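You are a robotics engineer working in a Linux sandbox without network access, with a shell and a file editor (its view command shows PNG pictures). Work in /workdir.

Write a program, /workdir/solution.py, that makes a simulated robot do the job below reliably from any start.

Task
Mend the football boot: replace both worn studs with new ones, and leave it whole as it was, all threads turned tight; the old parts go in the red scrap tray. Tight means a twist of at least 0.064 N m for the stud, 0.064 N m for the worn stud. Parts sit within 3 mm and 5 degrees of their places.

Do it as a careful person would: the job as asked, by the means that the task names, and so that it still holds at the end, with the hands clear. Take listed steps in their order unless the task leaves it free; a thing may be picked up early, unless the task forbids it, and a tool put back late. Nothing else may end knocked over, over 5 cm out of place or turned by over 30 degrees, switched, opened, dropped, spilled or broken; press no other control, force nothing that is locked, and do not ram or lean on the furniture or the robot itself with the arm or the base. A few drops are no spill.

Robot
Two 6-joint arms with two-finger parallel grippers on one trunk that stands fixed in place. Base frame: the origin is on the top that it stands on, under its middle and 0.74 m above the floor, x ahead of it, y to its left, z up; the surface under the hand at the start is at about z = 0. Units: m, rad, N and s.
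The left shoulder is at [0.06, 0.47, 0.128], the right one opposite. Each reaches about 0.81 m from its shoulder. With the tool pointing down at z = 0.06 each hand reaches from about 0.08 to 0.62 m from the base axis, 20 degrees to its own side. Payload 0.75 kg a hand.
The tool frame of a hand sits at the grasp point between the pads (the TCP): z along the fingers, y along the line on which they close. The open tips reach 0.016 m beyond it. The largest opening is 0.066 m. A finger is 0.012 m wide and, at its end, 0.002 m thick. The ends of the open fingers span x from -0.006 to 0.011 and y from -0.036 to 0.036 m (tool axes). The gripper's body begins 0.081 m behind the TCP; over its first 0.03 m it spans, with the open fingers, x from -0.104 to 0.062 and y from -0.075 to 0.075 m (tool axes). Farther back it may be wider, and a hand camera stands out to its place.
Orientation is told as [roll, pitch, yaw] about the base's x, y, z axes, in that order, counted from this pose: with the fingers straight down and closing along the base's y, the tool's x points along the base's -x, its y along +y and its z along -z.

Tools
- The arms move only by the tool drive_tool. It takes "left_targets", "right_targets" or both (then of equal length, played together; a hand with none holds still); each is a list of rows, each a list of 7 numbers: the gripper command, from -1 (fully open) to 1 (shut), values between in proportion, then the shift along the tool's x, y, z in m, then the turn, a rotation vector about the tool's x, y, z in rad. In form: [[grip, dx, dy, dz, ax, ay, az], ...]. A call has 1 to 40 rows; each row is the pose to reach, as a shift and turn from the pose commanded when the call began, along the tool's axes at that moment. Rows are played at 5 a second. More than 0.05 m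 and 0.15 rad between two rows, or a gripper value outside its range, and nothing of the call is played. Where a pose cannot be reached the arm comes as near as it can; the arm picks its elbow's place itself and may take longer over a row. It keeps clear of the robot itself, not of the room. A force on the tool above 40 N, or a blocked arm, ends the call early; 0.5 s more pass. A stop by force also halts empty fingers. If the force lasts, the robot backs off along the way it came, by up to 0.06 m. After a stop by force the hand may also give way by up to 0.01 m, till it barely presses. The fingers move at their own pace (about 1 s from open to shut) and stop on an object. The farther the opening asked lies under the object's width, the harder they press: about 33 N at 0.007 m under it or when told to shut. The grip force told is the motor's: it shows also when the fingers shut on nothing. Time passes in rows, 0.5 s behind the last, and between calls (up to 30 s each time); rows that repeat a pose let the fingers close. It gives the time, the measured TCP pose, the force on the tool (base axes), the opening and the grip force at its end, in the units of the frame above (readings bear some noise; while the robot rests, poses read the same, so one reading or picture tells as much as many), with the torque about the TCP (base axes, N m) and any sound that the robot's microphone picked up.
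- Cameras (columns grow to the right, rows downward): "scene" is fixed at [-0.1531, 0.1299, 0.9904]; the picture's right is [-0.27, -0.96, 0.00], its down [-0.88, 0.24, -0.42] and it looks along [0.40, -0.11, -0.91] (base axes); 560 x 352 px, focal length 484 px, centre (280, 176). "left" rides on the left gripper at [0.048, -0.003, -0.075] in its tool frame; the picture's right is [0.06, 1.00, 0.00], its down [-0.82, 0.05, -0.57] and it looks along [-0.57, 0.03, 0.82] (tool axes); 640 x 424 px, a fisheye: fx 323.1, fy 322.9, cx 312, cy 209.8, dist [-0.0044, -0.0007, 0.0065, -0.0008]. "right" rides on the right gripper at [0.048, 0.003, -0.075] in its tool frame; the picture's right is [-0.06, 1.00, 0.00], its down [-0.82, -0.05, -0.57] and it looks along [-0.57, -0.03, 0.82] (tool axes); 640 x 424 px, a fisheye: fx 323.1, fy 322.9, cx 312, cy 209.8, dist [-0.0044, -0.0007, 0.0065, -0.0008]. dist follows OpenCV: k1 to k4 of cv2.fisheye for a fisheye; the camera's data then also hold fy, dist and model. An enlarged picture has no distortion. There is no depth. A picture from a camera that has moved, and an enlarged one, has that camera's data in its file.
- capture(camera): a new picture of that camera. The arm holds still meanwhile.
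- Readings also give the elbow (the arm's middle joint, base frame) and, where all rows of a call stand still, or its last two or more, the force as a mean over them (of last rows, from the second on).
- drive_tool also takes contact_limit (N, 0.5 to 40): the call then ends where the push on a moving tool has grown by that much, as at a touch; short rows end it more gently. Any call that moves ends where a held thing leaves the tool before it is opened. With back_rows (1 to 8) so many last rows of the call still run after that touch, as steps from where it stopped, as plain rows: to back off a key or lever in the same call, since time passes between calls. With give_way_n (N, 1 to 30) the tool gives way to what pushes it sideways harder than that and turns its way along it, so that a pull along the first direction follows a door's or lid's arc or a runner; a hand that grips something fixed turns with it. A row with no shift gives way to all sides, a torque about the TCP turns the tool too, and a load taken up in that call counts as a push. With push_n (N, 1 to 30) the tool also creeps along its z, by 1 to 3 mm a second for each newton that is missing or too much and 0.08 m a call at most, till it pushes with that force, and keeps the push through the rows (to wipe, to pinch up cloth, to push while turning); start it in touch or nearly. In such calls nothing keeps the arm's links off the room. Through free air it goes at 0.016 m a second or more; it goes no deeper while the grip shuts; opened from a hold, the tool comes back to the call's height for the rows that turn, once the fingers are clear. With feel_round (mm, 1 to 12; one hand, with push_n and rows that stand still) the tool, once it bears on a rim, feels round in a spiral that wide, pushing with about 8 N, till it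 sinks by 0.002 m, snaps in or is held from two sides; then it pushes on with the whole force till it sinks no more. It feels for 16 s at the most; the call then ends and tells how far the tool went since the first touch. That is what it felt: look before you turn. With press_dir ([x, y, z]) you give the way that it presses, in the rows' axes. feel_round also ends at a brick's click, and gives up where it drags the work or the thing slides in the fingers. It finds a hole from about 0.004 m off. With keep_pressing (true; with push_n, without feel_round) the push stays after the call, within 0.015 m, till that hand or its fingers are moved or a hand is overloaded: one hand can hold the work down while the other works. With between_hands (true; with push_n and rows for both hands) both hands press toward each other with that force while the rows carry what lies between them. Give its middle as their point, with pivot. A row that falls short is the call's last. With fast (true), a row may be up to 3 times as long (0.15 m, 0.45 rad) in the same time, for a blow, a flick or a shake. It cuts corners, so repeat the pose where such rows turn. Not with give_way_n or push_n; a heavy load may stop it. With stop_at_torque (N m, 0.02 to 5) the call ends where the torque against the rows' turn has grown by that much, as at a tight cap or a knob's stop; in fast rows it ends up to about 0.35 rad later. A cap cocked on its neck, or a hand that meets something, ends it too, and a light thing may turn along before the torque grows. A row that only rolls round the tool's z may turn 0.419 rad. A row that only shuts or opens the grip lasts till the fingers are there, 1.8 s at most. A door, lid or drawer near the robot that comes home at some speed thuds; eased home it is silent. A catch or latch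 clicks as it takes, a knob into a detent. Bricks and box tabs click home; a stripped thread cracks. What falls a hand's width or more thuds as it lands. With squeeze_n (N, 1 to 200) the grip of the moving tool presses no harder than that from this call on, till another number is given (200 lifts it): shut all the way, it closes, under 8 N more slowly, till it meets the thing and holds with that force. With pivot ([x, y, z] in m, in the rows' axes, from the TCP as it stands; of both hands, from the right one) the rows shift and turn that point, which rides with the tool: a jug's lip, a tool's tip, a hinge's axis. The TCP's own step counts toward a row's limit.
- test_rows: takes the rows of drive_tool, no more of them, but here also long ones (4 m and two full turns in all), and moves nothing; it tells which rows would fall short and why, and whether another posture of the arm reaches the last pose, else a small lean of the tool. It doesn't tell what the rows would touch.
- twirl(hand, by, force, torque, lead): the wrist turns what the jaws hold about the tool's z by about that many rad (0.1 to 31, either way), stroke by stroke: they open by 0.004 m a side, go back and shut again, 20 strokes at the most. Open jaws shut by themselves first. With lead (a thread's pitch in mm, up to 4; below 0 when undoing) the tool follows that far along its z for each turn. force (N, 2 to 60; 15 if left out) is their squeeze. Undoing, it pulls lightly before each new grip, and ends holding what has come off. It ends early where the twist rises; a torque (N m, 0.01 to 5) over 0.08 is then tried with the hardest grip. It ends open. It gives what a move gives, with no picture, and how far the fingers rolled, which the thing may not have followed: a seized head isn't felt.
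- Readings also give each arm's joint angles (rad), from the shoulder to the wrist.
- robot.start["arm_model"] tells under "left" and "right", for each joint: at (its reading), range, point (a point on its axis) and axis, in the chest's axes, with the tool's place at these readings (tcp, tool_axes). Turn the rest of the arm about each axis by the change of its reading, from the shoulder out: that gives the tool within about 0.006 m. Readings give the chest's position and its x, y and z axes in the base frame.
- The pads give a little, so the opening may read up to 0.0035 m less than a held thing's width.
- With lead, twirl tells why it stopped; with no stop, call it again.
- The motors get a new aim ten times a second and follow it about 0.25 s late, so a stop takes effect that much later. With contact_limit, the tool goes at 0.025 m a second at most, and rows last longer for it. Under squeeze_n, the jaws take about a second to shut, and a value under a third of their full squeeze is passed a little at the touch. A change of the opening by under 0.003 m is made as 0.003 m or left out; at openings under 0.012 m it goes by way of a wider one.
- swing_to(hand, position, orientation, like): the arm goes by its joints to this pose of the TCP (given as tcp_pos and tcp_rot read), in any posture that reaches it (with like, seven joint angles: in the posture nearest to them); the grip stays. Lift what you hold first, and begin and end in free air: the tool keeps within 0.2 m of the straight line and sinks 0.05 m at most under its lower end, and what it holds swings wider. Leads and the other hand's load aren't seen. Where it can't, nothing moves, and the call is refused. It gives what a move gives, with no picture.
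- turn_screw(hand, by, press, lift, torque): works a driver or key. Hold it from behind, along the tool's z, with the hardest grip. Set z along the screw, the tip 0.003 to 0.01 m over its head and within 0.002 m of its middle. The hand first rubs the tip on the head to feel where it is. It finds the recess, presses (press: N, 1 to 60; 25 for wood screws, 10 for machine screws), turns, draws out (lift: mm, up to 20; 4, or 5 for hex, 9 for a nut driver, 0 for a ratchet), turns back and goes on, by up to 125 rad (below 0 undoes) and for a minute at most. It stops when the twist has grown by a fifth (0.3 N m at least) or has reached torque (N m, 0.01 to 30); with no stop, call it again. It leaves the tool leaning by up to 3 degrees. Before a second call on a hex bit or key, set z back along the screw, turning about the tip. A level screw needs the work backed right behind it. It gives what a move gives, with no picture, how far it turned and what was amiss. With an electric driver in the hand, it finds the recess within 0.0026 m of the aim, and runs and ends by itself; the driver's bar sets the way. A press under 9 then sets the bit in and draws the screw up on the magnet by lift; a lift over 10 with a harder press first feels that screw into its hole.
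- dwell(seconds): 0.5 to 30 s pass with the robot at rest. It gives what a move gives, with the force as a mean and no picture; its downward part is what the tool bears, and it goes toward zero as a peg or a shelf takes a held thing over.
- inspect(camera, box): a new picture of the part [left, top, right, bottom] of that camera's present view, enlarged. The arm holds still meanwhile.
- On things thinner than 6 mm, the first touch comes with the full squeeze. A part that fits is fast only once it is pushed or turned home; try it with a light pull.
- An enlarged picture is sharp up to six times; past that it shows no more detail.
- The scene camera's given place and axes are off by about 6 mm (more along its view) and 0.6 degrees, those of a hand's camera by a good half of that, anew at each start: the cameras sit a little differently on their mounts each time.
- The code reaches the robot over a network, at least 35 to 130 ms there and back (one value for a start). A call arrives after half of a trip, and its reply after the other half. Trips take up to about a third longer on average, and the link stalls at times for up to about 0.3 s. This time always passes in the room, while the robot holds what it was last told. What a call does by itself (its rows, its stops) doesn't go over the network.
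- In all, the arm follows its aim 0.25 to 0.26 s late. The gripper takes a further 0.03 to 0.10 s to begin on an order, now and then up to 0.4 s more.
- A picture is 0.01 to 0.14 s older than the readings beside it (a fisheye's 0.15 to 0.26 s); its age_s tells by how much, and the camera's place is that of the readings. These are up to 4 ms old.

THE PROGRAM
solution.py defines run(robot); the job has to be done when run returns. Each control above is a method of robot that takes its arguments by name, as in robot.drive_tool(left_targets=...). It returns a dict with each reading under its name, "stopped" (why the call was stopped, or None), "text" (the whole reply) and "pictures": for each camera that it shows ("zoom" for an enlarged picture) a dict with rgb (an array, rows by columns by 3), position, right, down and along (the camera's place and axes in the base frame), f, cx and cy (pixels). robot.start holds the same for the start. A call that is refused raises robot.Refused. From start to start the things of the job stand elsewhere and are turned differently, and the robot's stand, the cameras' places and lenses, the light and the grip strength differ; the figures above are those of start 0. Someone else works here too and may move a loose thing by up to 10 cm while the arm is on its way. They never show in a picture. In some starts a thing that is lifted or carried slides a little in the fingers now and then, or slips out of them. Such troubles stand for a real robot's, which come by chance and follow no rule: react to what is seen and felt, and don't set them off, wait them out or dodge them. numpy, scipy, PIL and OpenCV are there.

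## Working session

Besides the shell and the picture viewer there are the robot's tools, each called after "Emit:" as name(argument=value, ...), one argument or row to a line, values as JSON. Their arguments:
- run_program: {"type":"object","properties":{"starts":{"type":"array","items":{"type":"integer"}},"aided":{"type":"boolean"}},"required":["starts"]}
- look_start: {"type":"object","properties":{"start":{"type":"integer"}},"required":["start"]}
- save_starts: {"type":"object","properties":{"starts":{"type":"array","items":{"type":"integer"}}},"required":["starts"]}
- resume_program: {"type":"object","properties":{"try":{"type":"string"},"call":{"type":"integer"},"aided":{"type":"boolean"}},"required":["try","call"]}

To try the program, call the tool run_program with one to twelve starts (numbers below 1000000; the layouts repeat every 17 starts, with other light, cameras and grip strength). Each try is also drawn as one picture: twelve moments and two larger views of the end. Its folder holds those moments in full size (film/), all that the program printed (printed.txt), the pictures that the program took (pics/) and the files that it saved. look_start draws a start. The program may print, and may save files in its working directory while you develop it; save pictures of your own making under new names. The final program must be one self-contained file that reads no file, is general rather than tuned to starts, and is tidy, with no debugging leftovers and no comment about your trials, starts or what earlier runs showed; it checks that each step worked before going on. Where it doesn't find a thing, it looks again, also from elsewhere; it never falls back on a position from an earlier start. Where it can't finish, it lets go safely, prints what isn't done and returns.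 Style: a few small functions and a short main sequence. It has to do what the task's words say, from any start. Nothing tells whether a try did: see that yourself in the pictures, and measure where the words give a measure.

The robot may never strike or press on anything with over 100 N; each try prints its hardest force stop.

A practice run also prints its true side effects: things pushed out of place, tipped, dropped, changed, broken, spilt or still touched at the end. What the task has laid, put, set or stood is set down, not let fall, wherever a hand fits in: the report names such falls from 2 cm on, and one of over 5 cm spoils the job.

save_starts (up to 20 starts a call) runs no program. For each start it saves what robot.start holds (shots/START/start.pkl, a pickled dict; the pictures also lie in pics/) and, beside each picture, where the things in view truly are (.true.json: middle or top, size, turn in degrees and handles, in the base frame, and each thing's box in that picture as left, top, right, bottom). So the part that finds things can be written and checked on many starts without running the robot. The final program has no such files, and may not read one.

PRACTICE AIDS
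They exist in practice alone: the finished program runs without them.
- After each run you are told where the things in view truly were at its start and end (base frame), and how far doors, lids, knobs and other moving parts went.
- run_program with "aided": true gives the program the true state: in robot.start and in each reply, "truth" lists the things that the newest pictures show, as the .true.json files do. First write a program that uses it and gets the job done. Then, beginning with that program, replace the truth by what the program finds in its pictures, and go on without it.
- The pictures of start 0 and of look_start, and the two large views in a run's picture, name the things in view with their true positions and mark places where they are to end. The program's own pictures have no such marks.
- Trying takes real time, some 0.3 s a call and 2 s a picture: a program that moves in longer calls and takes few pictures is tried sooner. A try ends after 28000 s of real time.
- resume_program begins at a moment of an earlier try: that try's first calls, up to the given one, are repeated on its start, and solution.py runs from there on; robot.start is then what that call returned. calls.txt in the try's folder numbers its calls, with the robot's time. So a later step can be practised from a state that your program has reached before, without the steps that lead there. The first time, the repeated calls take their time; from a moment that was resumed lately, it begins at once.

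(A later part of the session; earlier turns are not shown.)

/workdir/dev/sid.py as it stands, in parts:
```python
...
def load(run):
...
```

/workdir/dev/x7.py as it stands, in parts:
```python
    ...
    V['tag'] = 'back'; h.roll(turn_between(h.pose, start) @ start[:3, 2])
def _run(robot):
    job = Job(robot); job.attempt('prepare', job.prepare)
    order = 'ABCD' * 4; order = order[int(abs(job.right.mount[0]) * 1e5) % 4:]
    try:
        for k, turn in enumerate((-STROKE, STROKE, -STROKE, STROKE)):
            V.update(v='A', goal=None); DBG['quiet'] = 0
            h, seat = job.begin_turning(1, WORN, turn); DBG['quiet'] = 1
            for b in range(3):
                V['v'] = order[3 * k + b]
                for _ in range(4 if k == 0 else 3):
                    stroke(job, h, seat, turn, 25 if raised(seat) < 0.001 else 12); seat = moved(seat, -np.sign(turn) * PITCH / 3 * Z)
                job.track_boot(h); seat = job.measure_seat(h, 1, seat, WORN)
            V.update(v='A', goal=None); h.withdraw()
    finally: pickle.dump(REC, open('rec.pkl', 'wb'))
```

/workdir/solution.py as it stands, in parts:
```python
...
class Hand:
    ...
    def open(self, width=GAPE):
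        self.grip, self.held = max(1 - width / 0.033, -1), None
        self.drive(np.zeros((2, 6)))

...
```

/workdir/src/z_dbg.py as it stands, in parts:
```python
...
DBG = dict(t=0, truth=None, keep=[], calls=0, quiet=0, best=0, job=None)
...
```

Emit:
run_program(
  starts=[100,101,102,103,104,105,106,107,108,109,110,111],
  aided=false,
)

```text
start 100: the program ran to its end; ended at 1456 s after 951 calls; force stops 0; side effects: none; picture: runs/031_start100/film.png
truly, at the start (base frame, m): football boot middle [0.211, 0.016, 0.074], turned -99.0 degrees; stud middle [0.108, -0.195, 0.037], turned -115.0 degrees; stud middle [0.216, -0.087, 0.154], turned -99.0 degrees; stud middle [0.186, 0.036, 0.154], turned -99.0 degrees; stud middle [0.086, -0.24, 0.037], turned -115.0 degrees; stud middle [0.195, 0.085, 0.154], turned -99.0 degrees; stud middle [0.249, 0.076, 0.154], turned -99.0 degrees; worn stud middle [0.174, -0.08, 0.152], turned -99.0 degrees; worn stud middle [0.241, 0.027, 0.152], turned -99.0 degrees; red scrap tray top [0.09, 0.275, 0.004], turned -107.0 degrees; stud block middle [0.097, -0.217, 0.015], turned -115.0 degrees; red scrap tray middle [0.09, 0.275, 0.013], turned -107.0 degrees
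truly, at the end (base frame, m): football boot middle [0.211, 0.016, 0.074], turned -99.0 degrees; stud middle [0.174, -0.08, 0.154], turned -175.0 degrees; stud middle [0.216, -0.087, 0.154], turned -99.0 degrees; stud middle [0.186, 0.035, 0.154], turned -99.0 degrees; stud middle [0.241, 0.027, 0.154], turned -116.0 degrees; stud middle [0.195, 0.085, 0.154], turned -99.0 degrees; stud middle [0.249, 0.076, 0.154], turned -99.0 degrees; worn stud middle [0.083, 0.26, 0.013], turned -69.0 degrees; worn stud middle [0.091, 0.29, 0.013], turned 118.0 degrees; red scrap tray top [0.09, 0.275, 0.004], turned -107.0 degrees; red scrap tray middle [0.09, 0.275, 0.013], turned -107.0 degrees; stud block middle [0.096, -0.22, 0.015], turned -116.0 degrees

start 101: the program ran to its end; ended at 1420 s after 999 calls; force stops 0; side effects: none; picture: runs/031_start101/film.png
truly, at the start (base frame, m): football boot middle [0.371, 0.052, 0.074], turned -65.0 degrees; stud middle [0.288, -0.186, 0.037], turned -76.0 degrees; stud middle [0.432, -0.031, 0.154], turned -65.0 degrees; stud middle [0.339, 0.054, 0.154], turned -65.0 degrees; stud middle [0.3, -0.235, 0.037], turned -76.0 degrees; stud middle [0.32, 0.1, 0.154], turned -65.0 degrees; stud middle [0.369, 0.123, 0.154], turned -65.0 degrees; worn stud middle [0.394, -0.048, 0.152], turned -65.0 degrees; worn stud middle [0.39, 0.078, 0.152], turned -65.0 degrees; red scrap tray top [0.315, 0.336, 0.004], turned -110.0 degrees; stud block middle [0.294, -0.21, 0.015], turned -76.0 degrees; red scrap tray middle [0.315, 0.336, 0.013], turned -110.0 degrees
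truly, at the end (base frame, m): football boot middle [0.37, 0.053, 0.074], turned -65.0 degrees; stud middle [0.394, -0.047, 0.154], turned -21.0 degrees; stud middle [0.432, -0.029, 0.154], turned -65.0 degrees; stud middle [0.338, 0.055, 0.154], turned -65.0 degrees; stud middle [0.389, 0.079, 0.154], turned -97.0 degrees; stud middle [0.319, 0.101, 0.154], turned -65.0 degrees; stud middle [0.367, 0.124, 0.154], turned -65.0 degrees; worn stud middle [0.31, 0.321, 0.013], turned -136.0 degrees; worn stud middle [0.321, 0.355, 0.013], turned 98.0 degrees; red scrap tray top [0.315, 0.336, 0.004], turned -110.0 degrees; red scrap tray middle [0.315, 0.336, 0.013], turned -110.0 degrees; stud block middle [0.294, -0.211, 0.015], turned -75.0 degrees

start 102: the program ran to its end; ended at 1333 s after 905 calls; force stops 0; side effects: none; picture: runs/031_start102/film.png
truly, at the start (base frame, m): football boot middle [0.199, -0.016, 0.074], turned -52.0 degrees; stud middle [0.292, -0.234, 0.037], turned -74.0 degrees; stud middle [0.277, -0.083, 0.154], turned -52.0 degrees; stud middle [0.167, -0.022, 0.154], turned -52.0 degrees; stud middle [0.306, -0.282, 0.037], turned -74.0 degrees; stud middle [0.138, 0.019, 0.154], turned -52.0 degrees; stud middle [0.181, 0.052, 0.154], turned -52.0 degrees; worn stud middle [0.244, -0.109, 0.152], turned -52.0 degrees; worn stud middle [0.212, 0.013, 0.152], turned -52.0 degrees; red scrap tray top [0.323, 0.265, 0.004], turned -69.0 degrees; red scrap tray middle [0.323, 0.265, 0.013], turned -69.0 degrees; stud block middle [0.299, -0.258, 0.015], turned -74.0 degrees
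truly, at the end (base frame, m): football boot middle [0.198, -0.019, 0.074], turned -53.0 degrees; stud middle [0.211, 0.01, 0.154], turned -58.0 degrees; stud middle [0.275, -0.087, 0.154], turned -53.0 degrees; stud middle [0.166, -0.024, 0.154], turned -53.0 degrees; stud middle [0.241, -0.112, 0.154], turned -10.0 degrees; stud middle [0.138, 0.018, 0.154], turned -53.0 degrees; stud middle [0.181, 0.05, 0.154], turned -53.0 degrees; worn stud middle [0.336, 0.244, 0.013], turned 77.0 degrees; worn stud middle [0.321, 0.276, 0.013], turned -155.0 degrees; red scrap tray top [0.323, 0.265, 0.004], turned -69.0 degrees; stud block middle [0.296, -0.259, 0.015], turned -74.0 degrees; red scrap tray middle [0.323, 0.265, 0.013], turned -69.0 degrees

start 103: the program ran to its end; ended at 1369 s after 934 calls; force stops 0; side effects: none; picture: runs/031_start103/film.png
truly, at the start (base frame, m): football boot middle [0.24, 0.048, 0.074], turned -77.0 degrees; stud middle [0.172, -0.202, 0.037], turned -124.0 degrees; stud middle [0.282, -0.046, 0.154], turned -77.0 degrees; stud middle [0.209, 0.056, 0.154], turned -77.0 degrees; stud middle [0.145, -0.243, 0.037], turned -124.0 degrees; stud middle [0.2, 0.105, 0.154], turned -77.0 degrees; stud middle [0.252, 0.117, 0.154], turned -77.0 degrees; worn stud middle [0.241, -0.055, 0.152], turned -77.0 degrees; worn stud middle [0.263, 0.069, 0.152], turned -77.0 degrees; red scrap tray top [0.151, 0.268, 0.004], turned -89.0 degrees; stud block middle [0.158, -0.222, 0.015], turned -124.0 degrees; red scrap tray middle [0.151, 0.268, 0.013], turned -89.0 degrees
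truly, at the end (base frame, m): football boot middle [0.238, 0.046, 0.074], turned -78.0 degrees; stud middle [0.239, -0.057, 0.154], turned -65.0 degrees; stud middle [0.28, -0.049, 0.154], turned -78.0 degrees; stud middle [0.208, 0.055, 0.154], turned -78.0 degrees; stud middle [0.263, 0.066, 0.154], turned -65.0 degrees; stud middle [0.199, 0.104, 0.154], turned -78.0 degrees; stud middle [0.252, 0.115, 0.154], turned -78.0 degrees; worn stud middle [0.139, 0.252, 0.013], turned 116.0 degrees; worn stud middle [0.15, 0.288, 0.013], turned -147.0 degrees; red scrap tray top [0.151, 0.268, 0.004], turned -89.0 degrees; red scrap tray middle [0.151, 0.268, 0.013], turned -89.0 degrees; stud block middle [0.157, -0.225, 0.015], turned -124.0 degrees

start 104: the program ran to its end; ended at 1450 s after 987 calls; force stops 0; side effects: none; picture: runs/031_start104/film.png
truly, at the start (base frame, m): football boot middle [0.206, -0.001, 0.074], turned -61.0 degrees; stud middle [0.244, -0.238, 0.037], turned -91.0 degrees; stud middle [0.273, -0.079, 0.154], turned -61.0 degrees; stud middle [0.174, -0.002, 0.154], turned -61.0 degrees; stud middle [0.244, -0.288, 0.037], turned -91.0 degrees; stud middle [0.151, 0.043, 0.154], turned -61.0 degrees; stud middle [0.198, 0.069, 0.154], turned -61.0 degrees; worn stud middle [0.237, -0.1, 0.152], turned -61.0 degrees; worn stud middle [0.223, 0.026, 0.152], turned -61.0 degrees; red scrap tray top [0.253, 0.235, 0.004], turned -100.0 degrees; stud block middle [0.244, -0.263, 0.015], turned -91.0 degrees; red scrap tray middle [0.253, 0.235, 0.013], turned -100.0 degrees
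truly, at the end (base frame, m): football boot middle [0.205, -0.002, 0.074], turned -61.0 degrees; stud middle [0.223, 0.025, 0.154], turned -30.0 degrees; stud middle [0.273, -0.08, 0.154], turned -61.0 degrees; stud middle [0.174, -0.002, 0.154], turned -61.0 degrees; stud middle [0.236, -0.1, 0.154], turned -18.0 degrees; stud middle [0.151, 0.043, 0.154], turned -61.0 degrees; stud middle [0.198, 0.069, 0.154], turned -61.0 degrees; worn stud middle [0.247, 0.222, 0.013], turned -154.0 degrees; worn stud middle [0.26, 0.258, 0.014], turned -158.0 degrees; red scrap tray top [0.253, 0.235, 0.004], turned -100.0 degrees; stud block middle [0.244, -0.265, 0.015], turned -91.0 degrees; red scrap tray middle [0.253, 0.235, 0.013], turned -100.0 degrees

start 105: the program ran to its end; ended at 1337 s after 923 calls; force stops 0; side effects: none; picture: runs/031_start105/film.png
truly, at the start (base frame, m): football boot middle [0.295, 0.046, 0.074], turned -122.0 degrees; stud middle [0.259, -0.189, 0.037], turned -96.0 degrees; stud middle [0.26, -0.051, 0.154], turned -122.0 degrees; stud middle [0.279, 0.074, 0.154], turned -122.0 degrees; stud middle [0.254, -0.238, 0.037], turned -96.0 degrees; stud middle [0.306, 0.115, 0.154], turned -122.0 degrees; stud middle [0.352, 0.087, 0.154], turned -122.0 degrees; worn stud middle [0.224, -0.029, 0.152], turned -122.0 degrees; worn stud middle [0.326, 0.045, 0.152], turned -122.0 degrees; red scrap tray top [0.262, 0.335, 0.004], turned -85.0 degrees; stud block middle [0.257, -0.214, 0.015], turned -96.0 degrees; red scrap tray middle [0.262, 0.335, 0.013], turned -85.0 degrees
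truly, at the end (base frame, m): football boot middle [0.295, 0.046, 0.074], turned -122.0 degrees; stud middle [0.224, -0.029, 0.154], turned 12.0 degrees; stud middle [0.26, -0.051, 0.154], turned -122.0 degrees; stud middle [0.279, 0.074, 0.154], turned -122.0 degrees; stud middle [0.326, 0.045, 0.154], turned -120.0 degrees; stud middle [0.306, 0.115, 0.154], turned -122.0 degrees; stud middle [0.352, 0.087, 0.154], turned -122.0 degrees; worn stud middle [0.258, 0.322, 0.013], turned -89.0 degrees; worn stud middle [0.26, 0.357, 0.013], turned 165.0 degrees; red scrap tray top [0.262, 0.335, 0.004], turned -85.0 degrees; red scrap tray middle [0.262, 0.335, 0.013], turned -85.0 degrees; stud block middle [0.257, -0.214, 0.015], turned -96.0 degrees

start 106: the program ran to its end; ended at 1351 s after 925 calls; force stops 0; side effects: none; picture: runs/031_start106/film.png
truly, at the start (base frame, m): football boot middle [0.189, -0.016, 0.074], turned -127.0 degrees; stud middle [0.097, -0.222, 0.037], turned -98.0 degrees; stud middle [0.146, -0.109, 0.154], turned -127.0 degrees; stud middle [0.176, 0.013, 0.154], turned -127.0 degrees; stud middle [0.09, -0.272, 0.037], turned -98.0 degrees; stud middle [0.207, 0.052, 0.154], turned -127.0 degrees; stud middle [0.251, 0.02, 0.154], turned -127.0 degrees; worn stud middle [0.112, -0.084, 0.152], turned -127.0 degrees; worn stud middle [0.221, -0.02, 0.152], turned -127.0 degrees; red scrap tray top [0.107, 0.267, 0.004], turned -70.0 degrees; stud block middle [0.093, -0.247, 0.015], turned -98.0 degrees; red scrap tray middle [0.107, 0.267, 0.013], turned -70.0 degrees
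truly, at the end (base frame, m): football boot middle [0.191, -0.022, 0.074], turned -129.0 degrees; stud middle [0.111, -0.087, 0.154], turned 4.0 degrees; stud middle [0.143, -0.114, 0.154], turned -129.0 degrees; stud middle [0.178, 0.007, 0.154], turned -129.0 degrees; stud middle [0.222, -0.028, 0.154], turned -56.0 degrees; stud middle [0.211, 0.045, 0.154], turned -129.0 degrees; stud middle [0.253, 0.011, 0.154], turned -129.0 degrees; worn stud middle [0.116, 0.257, 0.013], turned -133.0 degrees; worn stud middle [0.105, 0.289, 0.013], turned 117.0 degrees; red scrap tray top [0.107, 0.267, 0.004], turned -70.0 degrees; red scrap tray middle [0.107, 0.267, 0.013], turned -70.0 degrees; stud block middle [0.093, -0.249, 0.015], turned -98.0 degrees

start 107: the program ran to its end; ended at 1367 s after 941 calls; force stops 0; side effects: none; picture: runs/031_start107/film.png
truly, at the start (base frame, m): football boot middle [0.216, -0.001, 0.074], turned -116.0 degrees; stud middle [0.334, -0.235, 0.037], turned -84.0 degrees; stud middle [0.191, -0.101, 0.154], turned -116.0 degrees; stud middle [0.197, 0.024, 0.154], turned -116.0 degrees; stud middle [0.338, -0.285, 0.037], turned -84.0 degrees; stud middle [0.221, 0.069, 0.154], turned -116.0 degrees; stud middle [0.269, 0.045, 0.154], turned -116.0 degrees; worn stud middle [0.153, -0.083, 0.152], turned -116.0 degrees; worn stud middle [0.247, 0.0, 0.152], turned -116.0 degrees; red scrap tray top [0.298, 0.235, 0.004], turned -62.0 degrees; stud block middle [0.336, -0.26, 0.015], turned -84.0 degrees; red scrap tray middle [0.298, 0.235, 0.013], turned -62.0 degrees
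truly, at the end (base frame, m): football boot middle [0.216, 0.0, 0.074], turned -116.0 degrees; stud middle [0.153, -0.082, 0.154], turned 1.0 degrees; stud middle [0.19, -0.1, 0.154], turned -116.0 degrees; stud middle [0.197, 0.026, 0.154], turned -116.0 degrees; stud middle [0.247, 0.001, 0.154], turned -58.0 degrees; stud middle [0.221, 0.07, 0.154], turned -116.0 degrees; stud middle [0.269, 0.046, 0.154], turned -116.0 degrees; worn stud middle [0.309, 0.213, 0.013], turned 0.0 degrees; worn stud middle [0.287, 0.249, 0.014], turned -93.0 degrees; red scrap tray top [0.298, 0.235, 0.004], turned -62.0 degrees; stud block middle [0.334, -0.261, 0.015], turned -84.0 degrees; red scrap tray middle [0.298, 0.235, 0.013], turned -62.0 degrees

start 108: the program ran to its end; ended at 1434 s after 961 calls; force stops 0; side effects: none; picture: runs/031_start108/film.png
truly, at the start (base frame, m): football boot middle [0.194, -0.007, 0.074], turned -91.0 degrees; stud middle [0.298, -0.228, 0.037], turned -65.0 degrees; stud middle [0.213, -0.109, 0.154], turned -91.0 degrees; stud middle [0.167, 0.008, 0.154], turned -91.0 degrees; stud middle [0.319, -0.273, 0.037], turned -65.0 degrees; stud middle [0.17, 0.058, 0.154], turned -91.0 degrees; stud middle [0.224, 0.057, 0.154], turned -91.0 degrees; worn stud middle [0.171, -0.108, 0.152], turned -91.0 degrees; worn stud middle [0.223, 0.007, 0.152], turned -91.0 degrees; red scrap tray top [0.302, 0.232, 0.004], turned -71.0 degrees; stud block middle [0.308, -0.25, 0.015], turned -65.0 degrees; red scrap tray middle [0.302, 0.232, 0.013], turned -71.0 degrees
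truly, at the end (base frame, m): football boot middle [0.194, -0.007, 0.074], turned -91.0 degrees; stud middle [0.171, -0.107, 0.154], turned 11.0 degrees; stud middle [0.213, -0.108, 0.154], turned -91.0 degrees; stud middle [0.167, 0.009, 0.154], turned -91.0 degrees; stud middle [0.223, 0.007, 0.154], turned -44.0 degrees; stud middle [0.17, 0.059, 0.154], turned -91.0 degrees; stud middle [0.224, 0.057, 0.154], turned -91.0 degrees; worn stud middle [0.308, 0.208, 0.013], turned -37.0 degrees; worn stud middle [0.298, 0.246, 0.013], turned -156.0 degrees; red scrap tray top [0.302, 0.232, 0.004], turned -71.0 degrees; stud block middle [0.308, -0.25, 0.015], turned -65.0 degrees; red scrap tray middle [0.302, 0.232, 0.013], turned -71.0 degrees

start 109: the program ran to its end; ended at 1398 s after 960 calls; force stops 0; side effects: none; picture: runs/031_start109/film.png
truly, at the start (base frame, m): football boot middle [0.198, 0.079, 0.074], turned -48.0 degrees; stud middle [0.296, -0.151, 0.037], turned -79.0 degrees; stud middle [0.281, 0.018, 0.154], turned -48.0 degrees; stud middle [0.167, 0.071, 0.154], turned -48.0 degrees; stud middle [0.306, -0.2, 0.037], turned -79.0 degrees; stud middle [0.136, 0.11, 0.154], turned -48.0 degrees; stud middle [0.176, 0.146, 0.154], turned -48.0 degrees; worn stud middle [0.25, -0.01, 0.152], turned -48.0 degrees; worn stud middle [0.209, 0.109, 0.152], turned -48.0 degrees; red scrap tray top [0.334, 0.328, 0.004], turned -81.0 degrees; red scrap tray middle [0.334, 0.328, 0.013], turned -81.0 degrees; stud block middle [0.301, -0.175, 0.015], turned -79.0 degrees
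truly, at the end (base frame, m): football boot middle [0.199, 0.079, 0.074], turned -48.0 degrees; stud middle [0.251, -0.01, 0.154], turned -3.0 degrees; stud middle [0.282, 0.018, 0.154], turned -48.0 degrees; stud middle [0.168, 0.071, 0.154], turned -48.0 degrees; stud middle [0.21, 0.109, 0.154], turned -45.0 degrees; stud middle [0.136, 0.11, 0.154], turned -48.0 degrees; stud middle [0.176, 0.146, 0.154], turned -48.0 degrees; worn stud middle [0.34, 0.317, 0.013], turned 96.0 degrees; worn stud middle [0.335, 0.35, 0.014], turned -142.0 degrees; red scrap tray top [0.335, 0.328, 0.004], turned -81.0 degrees; red scrap tray middle [0.335, 0.328, 0.013], turned -81.0 degrees; stud block middle [0.299, -0.177, 0.015], turned -79.0 degrees

start 110: the program ran to its end; ended at 1438 s after 940 calls; force stops 0; side effects: none; picture: runs/031_start110/film.png
truly, at the start (base frame, m): football boot middle [0.24, 0.054, 0.074], turned -136.0 degrees; stud middle [0.313, -0.196, 0.037], turned -75.0 degrees; stud middle [0.181, -0.03, 0.154], turned -136.0 degrees; stud middle [0.231, 0.085, 0.154], turned -136.0 degrees; stud middle [0.326, -0.244, 0.037], turned -75.0 degrees; stud middle [0.269, 0.118, 0.154], turned -136.0 degrees; stud middle [0.306, 0.079, 0.154], turned -136.0 degrees; worn stud middle [0.152, 0.0, 0.152], turned -136.0 degrees; worn stud middle [0.27, 0.045, 0.152], turned -136.0 degrees; red scrap tray top [0.318, 0.338, 0.004], turned -103.0 degrees; stud block middle [0.319, -0.22, 0.015], turned -75.0 degrees; red scrap tray middle [0.318, 0.338, 0.013], turned -103.0 degrees
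truly, at the end (base frame, m): football boot middle [0.238, 0.056, 0.074], turned -137.0 degrees; stud middle [0.15, 0.003, 0.154], turned -3.0 degrees; stud middle [0.178, -0.028, 0.154], turned -137.0 degrees; stud middle [0.23, 0.087, 0.154], turned -137.0 degrees; stud middle [0.268, 0.045, 0.154], turned -4.0 degrees; stud middle [0.269, 0.119, 0.154], turned -137.0 degrees; stud middle [0.305, 0.079, 0.154], turned -137.0 degrees; worn stud middle [0.316, 0.32, 0.014], turned 17.0 degrees; worn stud middle [0.319, 0.357, 0.013], turned 175.0 degrees; red scrap tray top [0.318, 0.338, 0.004], turned -102.0 degrees; red scrap tray middle [0.318, 0.338, 0.013], turned -102.0 degrees; stud block middle [0.319, -0.22, 0.015], turned -75.0 degrees

start 111: the program ran to its end; ended at 1373 s after 931 calls; force stops 0; side effects: none; picture: runs/031_start111/film.png
truly, at the start (base frame, m): football boot middle [0.258, -0.016, 0.074], turned -90.0 degrees; stud middle [0.206, -0.206, 0.037], turned -88.0 degrees; stud middle [0.279, -0.117, 0.154], turned -90.0 degrees; stud middle [0.23, -0.001, 0.154], turned -90.0 degrees; stud middle [0.208, -0.256, 0.037], turned -88.0 degrees; stud middle [0.233, 0.049, 0.154], turned -90.0 degrees; stud middle [0.287, 0.049, 0.154], turned -90.0 degrees; worn stud middle [0.237, -0.117, 0.152], turned -90.0 degrees; worn stud middle [0.286, -0.001, 0.152], turned -90.0 degrees; red scrap tray top [0.189, 0.221, 0.004], turned -104.0 degrees; stud block middle [0.207, -0.231, 0.015], turned -88.0 degrees; red scrap tray middle [0.189, 0.221, 0.013], turned -104.0 degrees
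truly, at the end (base frame, m): football boot middle [0.259, -0.016, 0.074], turned -90.0 degrees; stud middle [0.237, -0.117, 0.154], turned -77.0 degrees; stud middle [0.279, -0.117, 0.154], turned -90.0 degrees; stud middle [0.231, -0.001, 0.154], turned -90.0 degrees; stud middle [0.287, -0.001, 0.154], turned -33.0 degrees; stud middle [0.233, 0.049, 0.154], turned -90.0 degrees; stud middle [0.287, 0.049, 0.154], turned -90.0 degrees; worn stud middle [0.186, 0.201, 0.013], turned -101.0 degrees; worn stud middle [0.195, 0.241, 0.013], turned 140.0 degrees; red scrap tray top [0.189, 0.221, 0.004], turned -104.0 degrees; stud block middle [0.207, -0.233, 0.015], turned -89.0 degrees; red scrap tray middle [0.189, 0.221, 0.013], turned -104.0 degrees
```

```bash
cd /workdir && cp solution.py dev/solution_031.py && for d in runs/031_*; do echo "$d: $(cat $d/printed.txt | head -5)"; done; ls runs/031_start106; head -20 runs/031_start106/calls.txt
```

```text
runs/031_start100: 
runs/031_start101: 
runs/031_start102: 
runs/031_start103: 
runs/031_start104: 
runs/031_start105: 
runs/031_start106: 
runs/031_start107: 
runs/031_start108: 
runs/031_start109: 
runs/031_start110: 
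runs/031_start111: 
calls.txt
film
film.png
pics
printed.txt
solution.py
1 1.0 s drive_tool
2 3.7 s drive_tool
3 4.8 s dwell
4 4.8 s inspect
5 6.0 s dwell
6 6.0 s inspect
7 7.4 s drive_tool
8 8.4 s drive_tool
9 10.6 s drive_tool
10 11.6 s dwell
11 11.7 s inspect
12 12.8 s dwell
13 12.8 s inspect
14 14.2 s drive_tool
15 14.3 s capture
16 18.4 s drive_tool
17 19.5 s dwell
18 19.5 s capture
19 21.2 s drive_tool
20 22.3 s dwell
```

View /workdir/runs/031_start106/film.png

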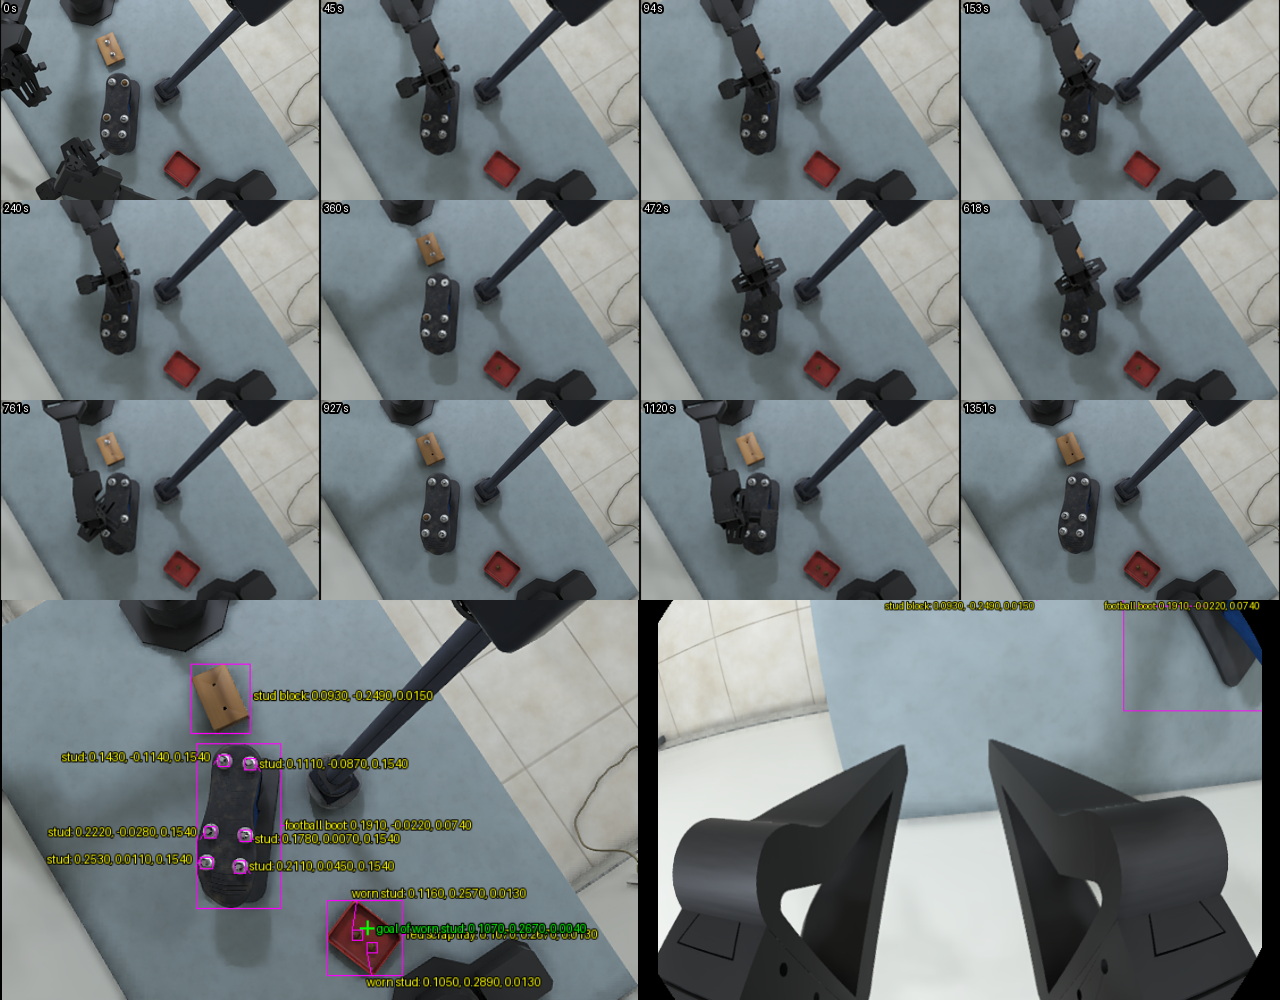

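```bash
cd /workdir && python - <<'E'
s=open('dev/x7.py').read()
s=s.replace("def _run(robot):\n","def _run(robot):\n    DBG['last'] = robot.start\n")
open('dev/x7.py','w').write(s)
E
sh src/mk.sh src/z_dbg.py dev/x7.py; cat src/mk.sh; tail -20 solution.py
```

```text
18:35:26
cd /workdir; cat src/a_base.py src/b_see.py src/c_hand.py src/d_job.py "$@" > solution.py; python3 -c "import solution"; date +%T
        V['tag'] = 'dwell'; h.drive(np.zeros((3, 6)))
    V['tag'] = 'shut'; h.grip = 1; h.drive(np.zeros((2, 6)), squeeze_n=force)
    if h.opening > 0.0105: V['tag'] = 'roll'; h.roll(turn)
    V['tag'] = 'open'; h.open()
    V['tag'] = 'back'; h.roll(turn_between(h.pose, start) @ start[:3, 2])
def _run(robot):
    DBG['last'] = robot.start
    job = Job(robot); job.attempt('prepare', job.prepare)
    order = 'ABCD' * 4; order = order[int(abs(job.right.mount[0]) * 1e5) % 4:]
    try:
        for k, turn in enumerate((-STROKE, STROKE, -STROKE, STROKE)):
            V.update(v='A', goal=None); DBG['quiet'] = 0
            h, seat = job.begin_turning(1, WORN, turn); DBG['quiet'] = 1
            for b in range(3):
                V['v'] = order[3 * k + b]
                for _ in range(4 if k == 0 else 3):
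                    stroke(job, h, seat, turn, 25 if raised(seat) < 0.001 else 12); seat = moved(seat, -np.sign(turn) * PITCH / 3 * Z)
                job.track_boot(h); seat = job.measure_seat(h, 1, seat, WORN)
            V.update(v='A', goal=None); h.withdraw()
    finally: pickle.dump(REC, open('rec.pkl', 'wb'))
```

Emit:
run_program(
  starts=[16,33,50,67,9,3],
  aided=true,
)

```text
start 16: the program ran to its end; ended at 625 s after 421 calls; force stops 0; side effects: none; picture: runs/032_start16/film.png
truly, at the start (base frame, m): football boot middle [0.371, 0.052, 0.074], turned -65.0 degrees; stud middle [0.288, -0.186, 0.037], turned -76.0 degrees; stud middle [0.432, -0.031, 0.154], turned -65.0 degrees; stud middle [0.339, 0.054, 0.154], turned -65.0 degrees; stud middle [0.3, -0.235, 0.037], turned -76.0 degrees; stud middle [0.32, 0.1, 0.154], turned -65.0 degrees; stud middle [0.369, 0.123, 0.154], turned -65.0 degrees; worn stud middle [0.394, -0.048, 0.152], turned -65.0 degrees; worn stud middle [0.39, 0.077, 0.152], turned -65.0 degrees; red scrap tray top [0.315, 0.336, 0.004], turned -110.0 degrees; stud block middle [0.294, -0.211, 0.015], turned -76.0 degrees; red scrap tray middle [0.315, 0.336, 0.013], turned -110.0 degrees
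truly, at the end (base frame, m): football boot middle [0.371, 0.052, 0.074], turned -65.0 degrees; stud middle [0.288, -0.186, 0.037], turned -76.0 degrees; stud middle [0.433, -0.031, 0.154], turned -65.0 degrees; stud middle [0.339, 0.054, 0.154], turned -65.0 degrees; stud middle [0.3, -0.235, 0.037], turned -76.0 degrees; stud middle [0.32, 0.1, 0.154], turned -65.0 degrees; stud middle [0.369, 0.122, 0.154], turned -65.0 degrees; worn stud middle [0.395, -0.049, 0.153], turned 55.0 degrees; worn stud middle [0.39, 0.077, 0.152], turned -65.0 degrees; red scrap tray top [0.315, 0.336, 0.004], turned -110.0 degrees; stud block middle [0.294, -0.211, 0.015], turned -76.0 degrees; red scrap tray middle [0.315, 0.336, 0.013], turned -110.0 degrees
real 904 s

start 33: the program ran to its end; ended at 588 s after 408 calls; force stops 0; side effects: none; picture: runs/032_start33/film.png
truly, at the start (base frame, m): football boot middle [0.371, 0.052, 0.074], turned -65.0 degrees; stud middle [0.288, -0.186, 0.037], turned -76.0 degrees; stud middle [0.432, -0.031, 0.154], turned -65.0 degrees; stud middle [0.339, 0.054, 0.154], turned -65.0 degrees; stud middle [0.3, -0.235, 0.037], turned -76.0 degrees; stud middle [0.32, 0.1, 0.154], turned -65.0 degrees; stud middle [0.369, 0.123, 0.154], turned -65.0 degrees; worn stud middle [0.394, -0.048, 0.152], turned -65.0 degrees; worn stud middle [0.39, 0.078, 0.152], turned -65.0 degrees; red scrap tray top [0.315, 0.336, 0.004], turned -110.0 degrees; stud block middle [0.294, -0.21, 0.015], turned -76.0 degrees; red scrap tray middle [0.315, 0.336, 0.013], turned -110.0 degrees
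truly, at the end (base frame, m): football boot middle [0.375, 0.053, 0.074], turned -63.0 degrees; stud middle [0.288, -0.186, 0.037], turned -76.0 degrees; stud middle [0.439, -0.028, 0.154], turned -63.0 degrees; stud middle [0.343, 0.054, 0.154], turned -63.0 degrees; stud middle [0.3, -0.235, 0.037], turned -76.0 degrees; stud middle [0.322, 0.099, 0.154], turned -63.0 degrees; stud middle [0.371, 0.124, 0.154], turned -63.0 degrees; worn stud middle [0.401, -0.047, 0.153], turned -64.0 degrees; worn stud middle [0.393, 0.079, 0.152], turned -63.0 degrees; red scrap tray top [0.315, 0.336, 0.004], turned -110.0 degrees; stud block middle [0.294, -0.21, 0.015], turned -76.0 degrees; red scrap tray middle [0.315, 0.336, 0.013], turned -110.0 degrees
real 879 s

start 50: the program ran to its end; ended at 617 s after 430 calls; force stops 0; side effects: none; picture: runs/032_start50/film.png
truly, at the start (base frame, m): football boot middle [0.371, 0.052, 0.074], turned -65.0 degrees; stud middle [0.288, -0.186, 0.037], turned -76.0 degrees; stud middle [0.432, -0.031, 0.154], turned -65.0 degrees; stud middle [0.339, 0.054, 0.154], turned -65.0 degrees; stud middle [0.3, -0.235, 0.037], turned -76.0 degrees; stud middle [0.32, 0.1, 0.154], turned -65.0 degrees; stud middle [0.369, 0.123, 0.154], turned -65.0 degrees; worn stud middle [0.394, -0.048, 0.152], turned -65.0 degrees; worn stud middle [0.39, 0.077, 0.152], turned -65.0 degrees; red scrap tray top [0.315, 0.336, 0.004], turned -110.0 degrees; stud block middle [0.294, -0.211, 0.015], turned -76.0 degrees; red scrap tray middle [0.315, 0.336, 0.013], turned -110.0 degrees
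truly, at the end (base frame, m): football boot middle [0.367, 0.043, 0.074], turned -69.0 degrees; stud middle [0.288, -0.186, 0.037], turned -76.0 degrees; stud middle [0.423, -0.043, 0.154], turned -69.0 degrees; stud middle [0.335, 0.047, 0.154], turned -69.0 degrees; stud middle [0.3, -0.235, 0.037], turned -76.0 degrees; stud middle [0.319, 0.094, 0.154], turned -69.0 degrees; stud middle [0.369, 0.114, 0.154], turned -69.0 degrees; worn stud middle [0.384, -0.059, 0.154], turned -92.0 degrees; worn stud middle [0.387, 0.067, 0.152], turned -69.0 degrees; red scrap tray top [0.315, 0.336, 0.004], turned -110.0 degrees; stud block middle [0.294, -0.211, 0.015], turned -76.0 degrees; red scrap tray middle [0.315, 0.336, 0.013], turned -110.0 degrees
real 892 s

start 67: the program ran to its end; ended at 646 s after 480 calls; force stops 0; side effects: none; picture: runs/032_start67/film.png
truly, at the start (base frame, m): football boot middle [0.371, 0.052, 0.074], turned -65.0 degrees; stud middle [0.288, -0.186, 0.037], turned -76.0 degrees; stud middle [0.432, -0.031, 0.154], turned -65.0 degrees; stud middle [0.339, 0.054, 0.154], turned -65.0 degrees; stud middle [0.3, -0.235, 0.037], turned -76.0 degrees; stud middle [0.32, 0.1, 0.154], turned -65.0 degrees; stud middle [0.369, 0.123, 0.154], turned -65.0 degrees; worn stud middle [0.394, -0.048, 0.152], turned -65.0 degrees; worn stud middle [0.39, 0.078, 0.152], turned -65.0 degrees; red scrap tray top [0.315, 0.336, 0.004], turned -110.0 degrees; stud block middle [0.294, -0.21, 0.015], turned -76.0 degrees; red scrap tray middle [0.315, 0.336, 0.013], turned -110.0 degrees
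truly, at the end (base frame, m): football boot middle [0.371, 0.052, 0.074], turned -65.0 degrees; stud middle [0.288, -0.186, 0.037], turned -76.0 degrees; stud middle [0.433, -0.031, 0.154], turned -65.0 degrees; stud middle [0.339, 0.054, 0.154], turned -65.0 degrees; stud middle [0.3, -0.235, 0.037], turned -76.0 degrees; stud middle [0.32, 0.1, 0.154], turned -65.0 degrees; stud middle [0.369, 0.122, 0.154], turned -65.0 degrees; worn stud middle [0.395, -0.049, 0.153], turned -62.0 degrees; worn stud middle [0.39, 0.077, 0.152], turned -65.0 degrees; red scrap tray top [0.315, 0.336, 0.004], turned -110.0 degrees; stud block middle [0.294, -0.21, 0.015], turned -76.0 degrees; red scrap tray middle [0.315, 0.336, 0.013], turned -110.0 degrees
real 920 s

start 9: the program ran to its end; ended at 568 s after 391 calls; force stops 0; side effects: none; picture: runs/032_start9/film.png
truly, at the start (base frame, m): football boot middle [0.258, -0.016, 0.074], turned -90.0 degrees; stud middle [0.207, -0.206, 0.037], turned -88.0 degrees; stud middle [0.279, -0.117, 0.154], turned -90.0 degrees; stud middle [0.23, -0.001, 0.154], turned -90.0 degrees; stud middle [0.208, -0.256, 0.037], turned -88.0 degrees; stud middle [0.233, 0.049, 0.154], turned -90.0 degrees; stud middle [0.287, 0.049, 0.154], turned -90.0 degrees; worn stud middle [0.237, -0.117, 0.152], turned -90.0 degrees; worn stud middle [0.286, -0.001, 0.152], turned -90.0 degrees; red scrap tray top [0.189, 0.221, 0.004], turned -104.0 degrees; stud block middle [0.207, -0.231, 0.015], turned -88.0 degrees; red scrap tray middle [0.189, 0.221, 0.013], turned -104.0 degrees
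truly, at the end (base frame, m): football boot middle [0.257, -0.018, 0.074], turned -91.0 degrees; stud middle [0.207, -0.206, 0.037], turned -88.0 degrees; stud middle [0.277, -0.119, 0.154], turned -91.0 degrees; stud middle [0.23, -0.003, 0.154], turned -91.0 degrees; stud middle [0.208, -0.256, 0.037], turned -88.0 degrees; stud middle [0.232, 0.047, 0.154], turned -91.0 degrees; stud middle [0.286, 0.046, 0.154], turned -91.0 degrees; worn stud middle [0.235, -0.119, 0.153], turned -93.0 degrees; worn stud middle [0.286, -0.004, 0.152], turned -91.0 degrees; red scrap tray top [0.189, 0.221, 0.004], turned -104.0 degrees; stud block middle [0.207, -0.231, 0.015], turned -88.0 degrees; red scrap tray middle [0.189, 0.221, 0.013], turned -104.0 degrees
real 851 s

start 3: the program ran to its end; ended at 530 s after 363 calls; force stops 0; side effects: none; picture: runs/032_start3/film.png
truly, at the start (base frame, m): football boot middle [0.295, 0.046, 0.074], turned -122.0 degrees; stud middle [0.259, -0.189, 0.037], turned -96.0 degrees; stud middle [0.26, -0.051, 0.154], turned -122.0 degrees; stud middle [0.279, 0.074, 0.154], turned -122.0 degrees; stud middle [0.254, -0.239, 0.037], turned -96.0 degrees; stud middle [0.306, 0.115, 0.154], turned -122.0 degrees; stud middle [0.352, 0.087, 0.154], turned -122.0 degrees; worn stud middle [0.224, -0.029, 0.152], turned -122.0 degrees; worn stud middle [0.326, 0.044, 0.152], turned -122.0 degrees; red scrap tray top [0.262, 0.335, 0.004], turned -85.0 degrees; stud block middle [0.257, -0.214, 0.015], turned -96.0 degrees; red scrap tray middle [0.262, 0.335, 0.013], turned -85.0 degrees
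truly, at the end (base frame, m): football boot middle [0.295, 0.046, 0.074], turned -122.0 degrees; stud middle [0.259, -0.189, 0.037], turned -96.0 degrees; stud middle [0.26, -0.051, 0.154], turned -122.0 degrees; stud middle [0.279, 0.074, 0.154], turned -122.0 degrees; stud middle [0.254, -0.239, 0.037], turned -96.0 degrees; stud middle [0.306, 0.115, 0.154], turned -122.0 degrees; stud middle [0.353, 0.087, 0.154], turned -122.0 degrees; worn stud middle [0.224, -0.029, 0.153], turned -121.0 degrees; worn stud middle [0.326, 0.045, 0.152], turned -122.0 degrees; red scrap tray top [0.262, 0.335, 0.004], turned -85.0 degrees; stud block middle [0.257, -0.214, 0.015], turned -96.0 degrees; red scrap tray middle [0.262, 0.335, 0.013], turned -85.0 degrees
real 809 s
```

```bash
cd /workdir && cp dev/solution_031.py solution.py && cat > dev/a7.py <<'E'
import pickle, glob, numpy as np, collections
np.set_printoptions(precision=1, suppress=True, linewidth=200)
def tip(T): return T[:3,3] + 0.0115*T[:3,2]
for grp,starts in (('L16',(16,33,50,67)),('other',(9,3))):
    S = collections.defaultdict(lambda: collections.defaultdict(list))
    for s in starts:
        R = pickle.load(open(f'runs/032_start{s}/rec.pkl','rb'))
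        n = 0; worst = 0
        for r in R:
            if r['goal'] is None: n = 0; continue
            v = S[r['v']]; e0 = (tip(r['p0'])-tip(r['goal']))*1e3; e1 = (tip(r['p1'])-tip(r['goal']))*1e3
            if r['tag']=='nudge': n += 1; worst = max(worst, abs(e1[2])); v['nz'].append(e1[2])
            else:
                v[r['tag']+'_dz'].append(e1[2]-e0[2])
                if r['tag']=='shut':
                    v['n'].append(n); v['worst'].append(worst); n=0; worst=0; v['z@shut'].append(e1[2]); v['xy@shut'].append(np.hypot(*e1[:2])); v['op'].append(r['op']*1e3)
                if r['tag']=='back': v['z@back'].append(e1[2]); v['xy@back'].append(np.hypot(*e1[:2]))
    for k in sorted(S):
        print(grp, k, 'N', len(S[k]['n']))
        for key, vals in S[k].items():
            a = np.array(vals); print(f"    {key:9s} mean {a.mean():5.1f} sd {a.std():4.1f} min {a.min():5.1f} max {a.max():5.1f}", end=' |' if list(S[k]).index(key)%2==0 else '\n')
        print()
E
python dev/a7.py
```

```text
L16 A N 39
    nz        mean  -0.1 sd  2.8 min  -5.1 max   8.5 |    shut_dz   mean   0.0 sd  2.1 min  -3.9 max   8.5
    n         mean   2.2 sd  2.3 min   0.0 max  11.0 |    worst     mean   2.1 sd  2.0 min   0.0 max   8.5
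    z@shut    mean   0.2 sd  2.3 min  -3.4 max   8.6 |    xy@shut   mean   1.4 sd  1.3 min   0.1 max   7.7
    op        mean  11.9 sd  2.2 min   0.2 max  12.6 |    roll_dz   mean  -0.0 sd  0.6 min  -2.2 max   1.2
    open_dz   mean   0.3 sd  1.7 min  -3.8 max   4.8 |    back_dz   mean  -0.3 sd  2.2 min  -5.4 max   3.4
    z@back    mean   0.2 sd  3.4 min  -7.2 max  11.9 |    xy@back   mean   1.3 sd  1.8 min   0.2 max  11.7

L16 B N 39
    nz        mean  -0.6 sd  3.3 min -10.4 max   5.9 |    relax_dz  mean  -0.1 sd  1.8 min  -4.6 max   4.9
    shut_dz   mean   0.3 sd  1.3 min  -3.0 max   2.9 |    n         mean   2.3 sd  2.3 min   0.0 max   9.0
    worst     mean   2.7 sd  2.9 min   0.0 max  10.4 |    z@shut    mean  -0.2 sd  1.9 min  -3.6 max   3.5
    xy@shut   mean   1.2 sd  0.7 min   0.4 max   3.5 |    op        mean  12.4 sd  0.2 min  11.8 max  12.6
    roll_dz   mean   0.0 sd  0.5 min  -0.9 max   2.1 |    open_dz   mean  -0.0 sd  1.4 min  -4.8 max   3.1
    back_dz   mean  -0.1 sd  2.3 min  -7.1 max   4.1 |    z@back    mean  -0.3 sd  2.7 min  -7.8 max   4.4
    xy@back   mean   1.1 sd  0.5 min   0.3 max   2.3 |
L16 C N 38
    nz        mean  -0.1 sd  3.0 min -10.8 max   5.3 |    shut_dz   mean   0.1 sd  1.9 min  -3.5 max   4.6
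    n         mean   2.5 sd  2.2 min   0.0 max   8.0 |    worst     mean   2.5 sd  2.6 min   0.0 max  10.8
    z@shut    mean   0.2 sd  1.8 min  -2.8 max   4.8 |    xy@shut   mean   1.1 sd  0.6 min   0.2 max   2.5
    op        mean  12.4 sd  0.2 min  12.0 max  12.6 |    roll_dz   mean  -0.1 sd  0.4 min  -1.4 max   0.5
    open_dz   mean  -0.4 sd  1.3 min  -5.2 max   2.9 |    back_dz   mean  -0.4 sd  2.4 min  -6.5 max   5.7
    z@back    mean  -0.7 sd  3.1 min  -7.6 max   4.9 |    xy@back   mean   0.9 sd  0.4 min   0.1 max   1.8

L16 D N 40
    nz        mean   0.1 sd  3.4 min  -6.6 max   8.1 |    dwell_dz  mean   0.1 sd  0.4 min  -1.3 max   1.6
    shut_dz   mean  -0.1 sd  1.5 min  -3.7 max   3.4 |    n         mean   2.1 sd  2.0 min   0.0 max   8.0
    worst     mean   2.6 sd  2.5 min   0.0 max   8.1 |    z@shut    mean   0.4 sd  1.8 min  -3.1 max   3.7
    xy@shut   mean   1.1 sd  0.6 min   0.0 max   2.8 |    op        mean  12.3 sd  0.2 min  11.8 max  12.6
    roll_dz   mean   0.2 sd  0.9 min  -1.1 max   5.3 |    open_dz   mean   0.3 sd  1.6 min  -4.5 max   3.5
    back_dz   mean   0.1 sd  2.5 min  -4.1 max   4.9 |    z@back    mean   1.0 sd  3.2 min  -6.2 max   7.5
    xy@back   mean   1.4 sd  0.7 min   0.3 max   3.6 |
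other A N 20
    nz        mean   0.1 sd  0.8 min  -1.6 max   1.4 |    shut_dz   mean  -0.0 sd  0.7 min  -1.8 max   2.0
    n         mean   0.8 sd  1.1 min   0.0 max   4.0 |    worst     mean   0.4 sd  0.5 min   0.0 max   1.6
    z@shut    mean   0.2 sd  1.1 min  -2.0 max   1.7 |    xy@shut   mean   0.7 sd  0.4 min   0.1 max   1.6
    op        mean  12.3 sd  0.2 min  11.9 max  12.5 |    roll_dz   mean   0.1 sd  0.2 min  -0.4 max   0.3
    open_dz   mean  -0.0 sd  0.3 min  -1.4 max   0.3 |    back_dz   mean   0.1 sd  0.5 min  -1.2 max   1.3
    z@back    mean   0.3 sd  1.3 min  -3.1 max   2.1 |    xy@back   mean   0.9 sd  0.4 min   0.3 max   1.7

other B N 18
    nz        mean   0.2 sd  0.8 min  -1.9 max   1.9 |    relax_dz  mean  -0.1 sd  0.2 min  -0.8 max   0.4
    shut_dz   mean  -0.1 sd  0.4 min  -0.9 max   1.2 |    n         mean   1.0 sd  1.2 min   0.0 max   4.0
    worst     mean   0.4 sd  0.6 min   0.0 max   1.9 |    z@shut    mean  -0.2 sd  0.9 min  -1.6 max   1.6
    xy@shut   mean   1.0 sd  0.5 min   0.2 max   1.7 |    op        mean  12.4 sd  0.1 min  12.2 max  12.5
    roll_dz   mean  -0.1 sd  0.2 min  -0.3 max   0.4 |    open_dz   mean  -0.0 sd  0.1 min  -0.3 max   0.3
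    back_dz   mean  -0.0 sd  0.3 min  -0.7 max   0.7 |    z@back    mean  -0.4 sd  0.9 min  -1.9 max   1.6
    xy@back   mean   1.3 sd  0.5 min   0.4 max   2.1 |
other C N 20
    nz        mean  -0.1 sd  1.0 min  -1.9 max   2.0 |    shut_dz   mean  -0.1 sd  0.2 min  -0.4 max   0.6
    n         mean   1.1 sd  1.0 min   0.0 max   3.0 |    worst     mean   0.6 sd  0.7 min   0.0 max   2.0
    z@shut    mean  -0.2 sd  1.0 min  -1.5 max   1.4 |    xy@shut   mean   0.8 sd  0.5 min   0.2 max   1.9
    op        mean  12.2 sd  0.2 min  11.9 max  12.5 |    roll_dz   mean   0.1 sd  0.3 min  -0.4 max   0.5
    open_dz   mean  -0.1 sd  0.4 min  -1.1 max   0.5 |    back_dz   mean  -0.1 sd  0.2 min  -0.9 max   0.3
    z@back    mean  -0.3 sd  1.0 min  -1.7 max   1.5 |    xy@back   mean   1.0 sd  0.5 min   0.4 max   2.2

other D N 20
    dwell_dz  mean  -0.0 sd  0.2 min  -0.4 max   0.3 |    shut_dz   mean  -0.1 sd  0.4 min  -1.2 max   0.2
    n         mean   0.8 sd  0.9 min   0.0 max   2.0 |    worst     mean   0.5 sd  0.6 min   0.0 max   1.7
    z@shut    mean  -0.1 sd  1.0 min  -1.9 max   1.7 |    xy@shut   mean   0.9 sd  0.6 min   0.2 max   2.2
    op        mean  12.3 sd  0.1 min  12.2 max  12.5 |    roll_dz   mean  -0.0 sd  0.2 min  -0.4 max   0.2
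    open_dz   mean   0.1 sd  0.2 min  -0.4 max   0.5 |    back_dz   mean   0.0 sd  0.3 min  -0.6 max   0.8
    z@back    mean  -0.0 sd  1.2 min  -2.1 max   2.0 |    xy@back   mean   1.1 sd  0.7 min   0.2 max   2.8
    nz        mean  -0.2 sd  0.9 min  -1.7 max   1.4 |
```

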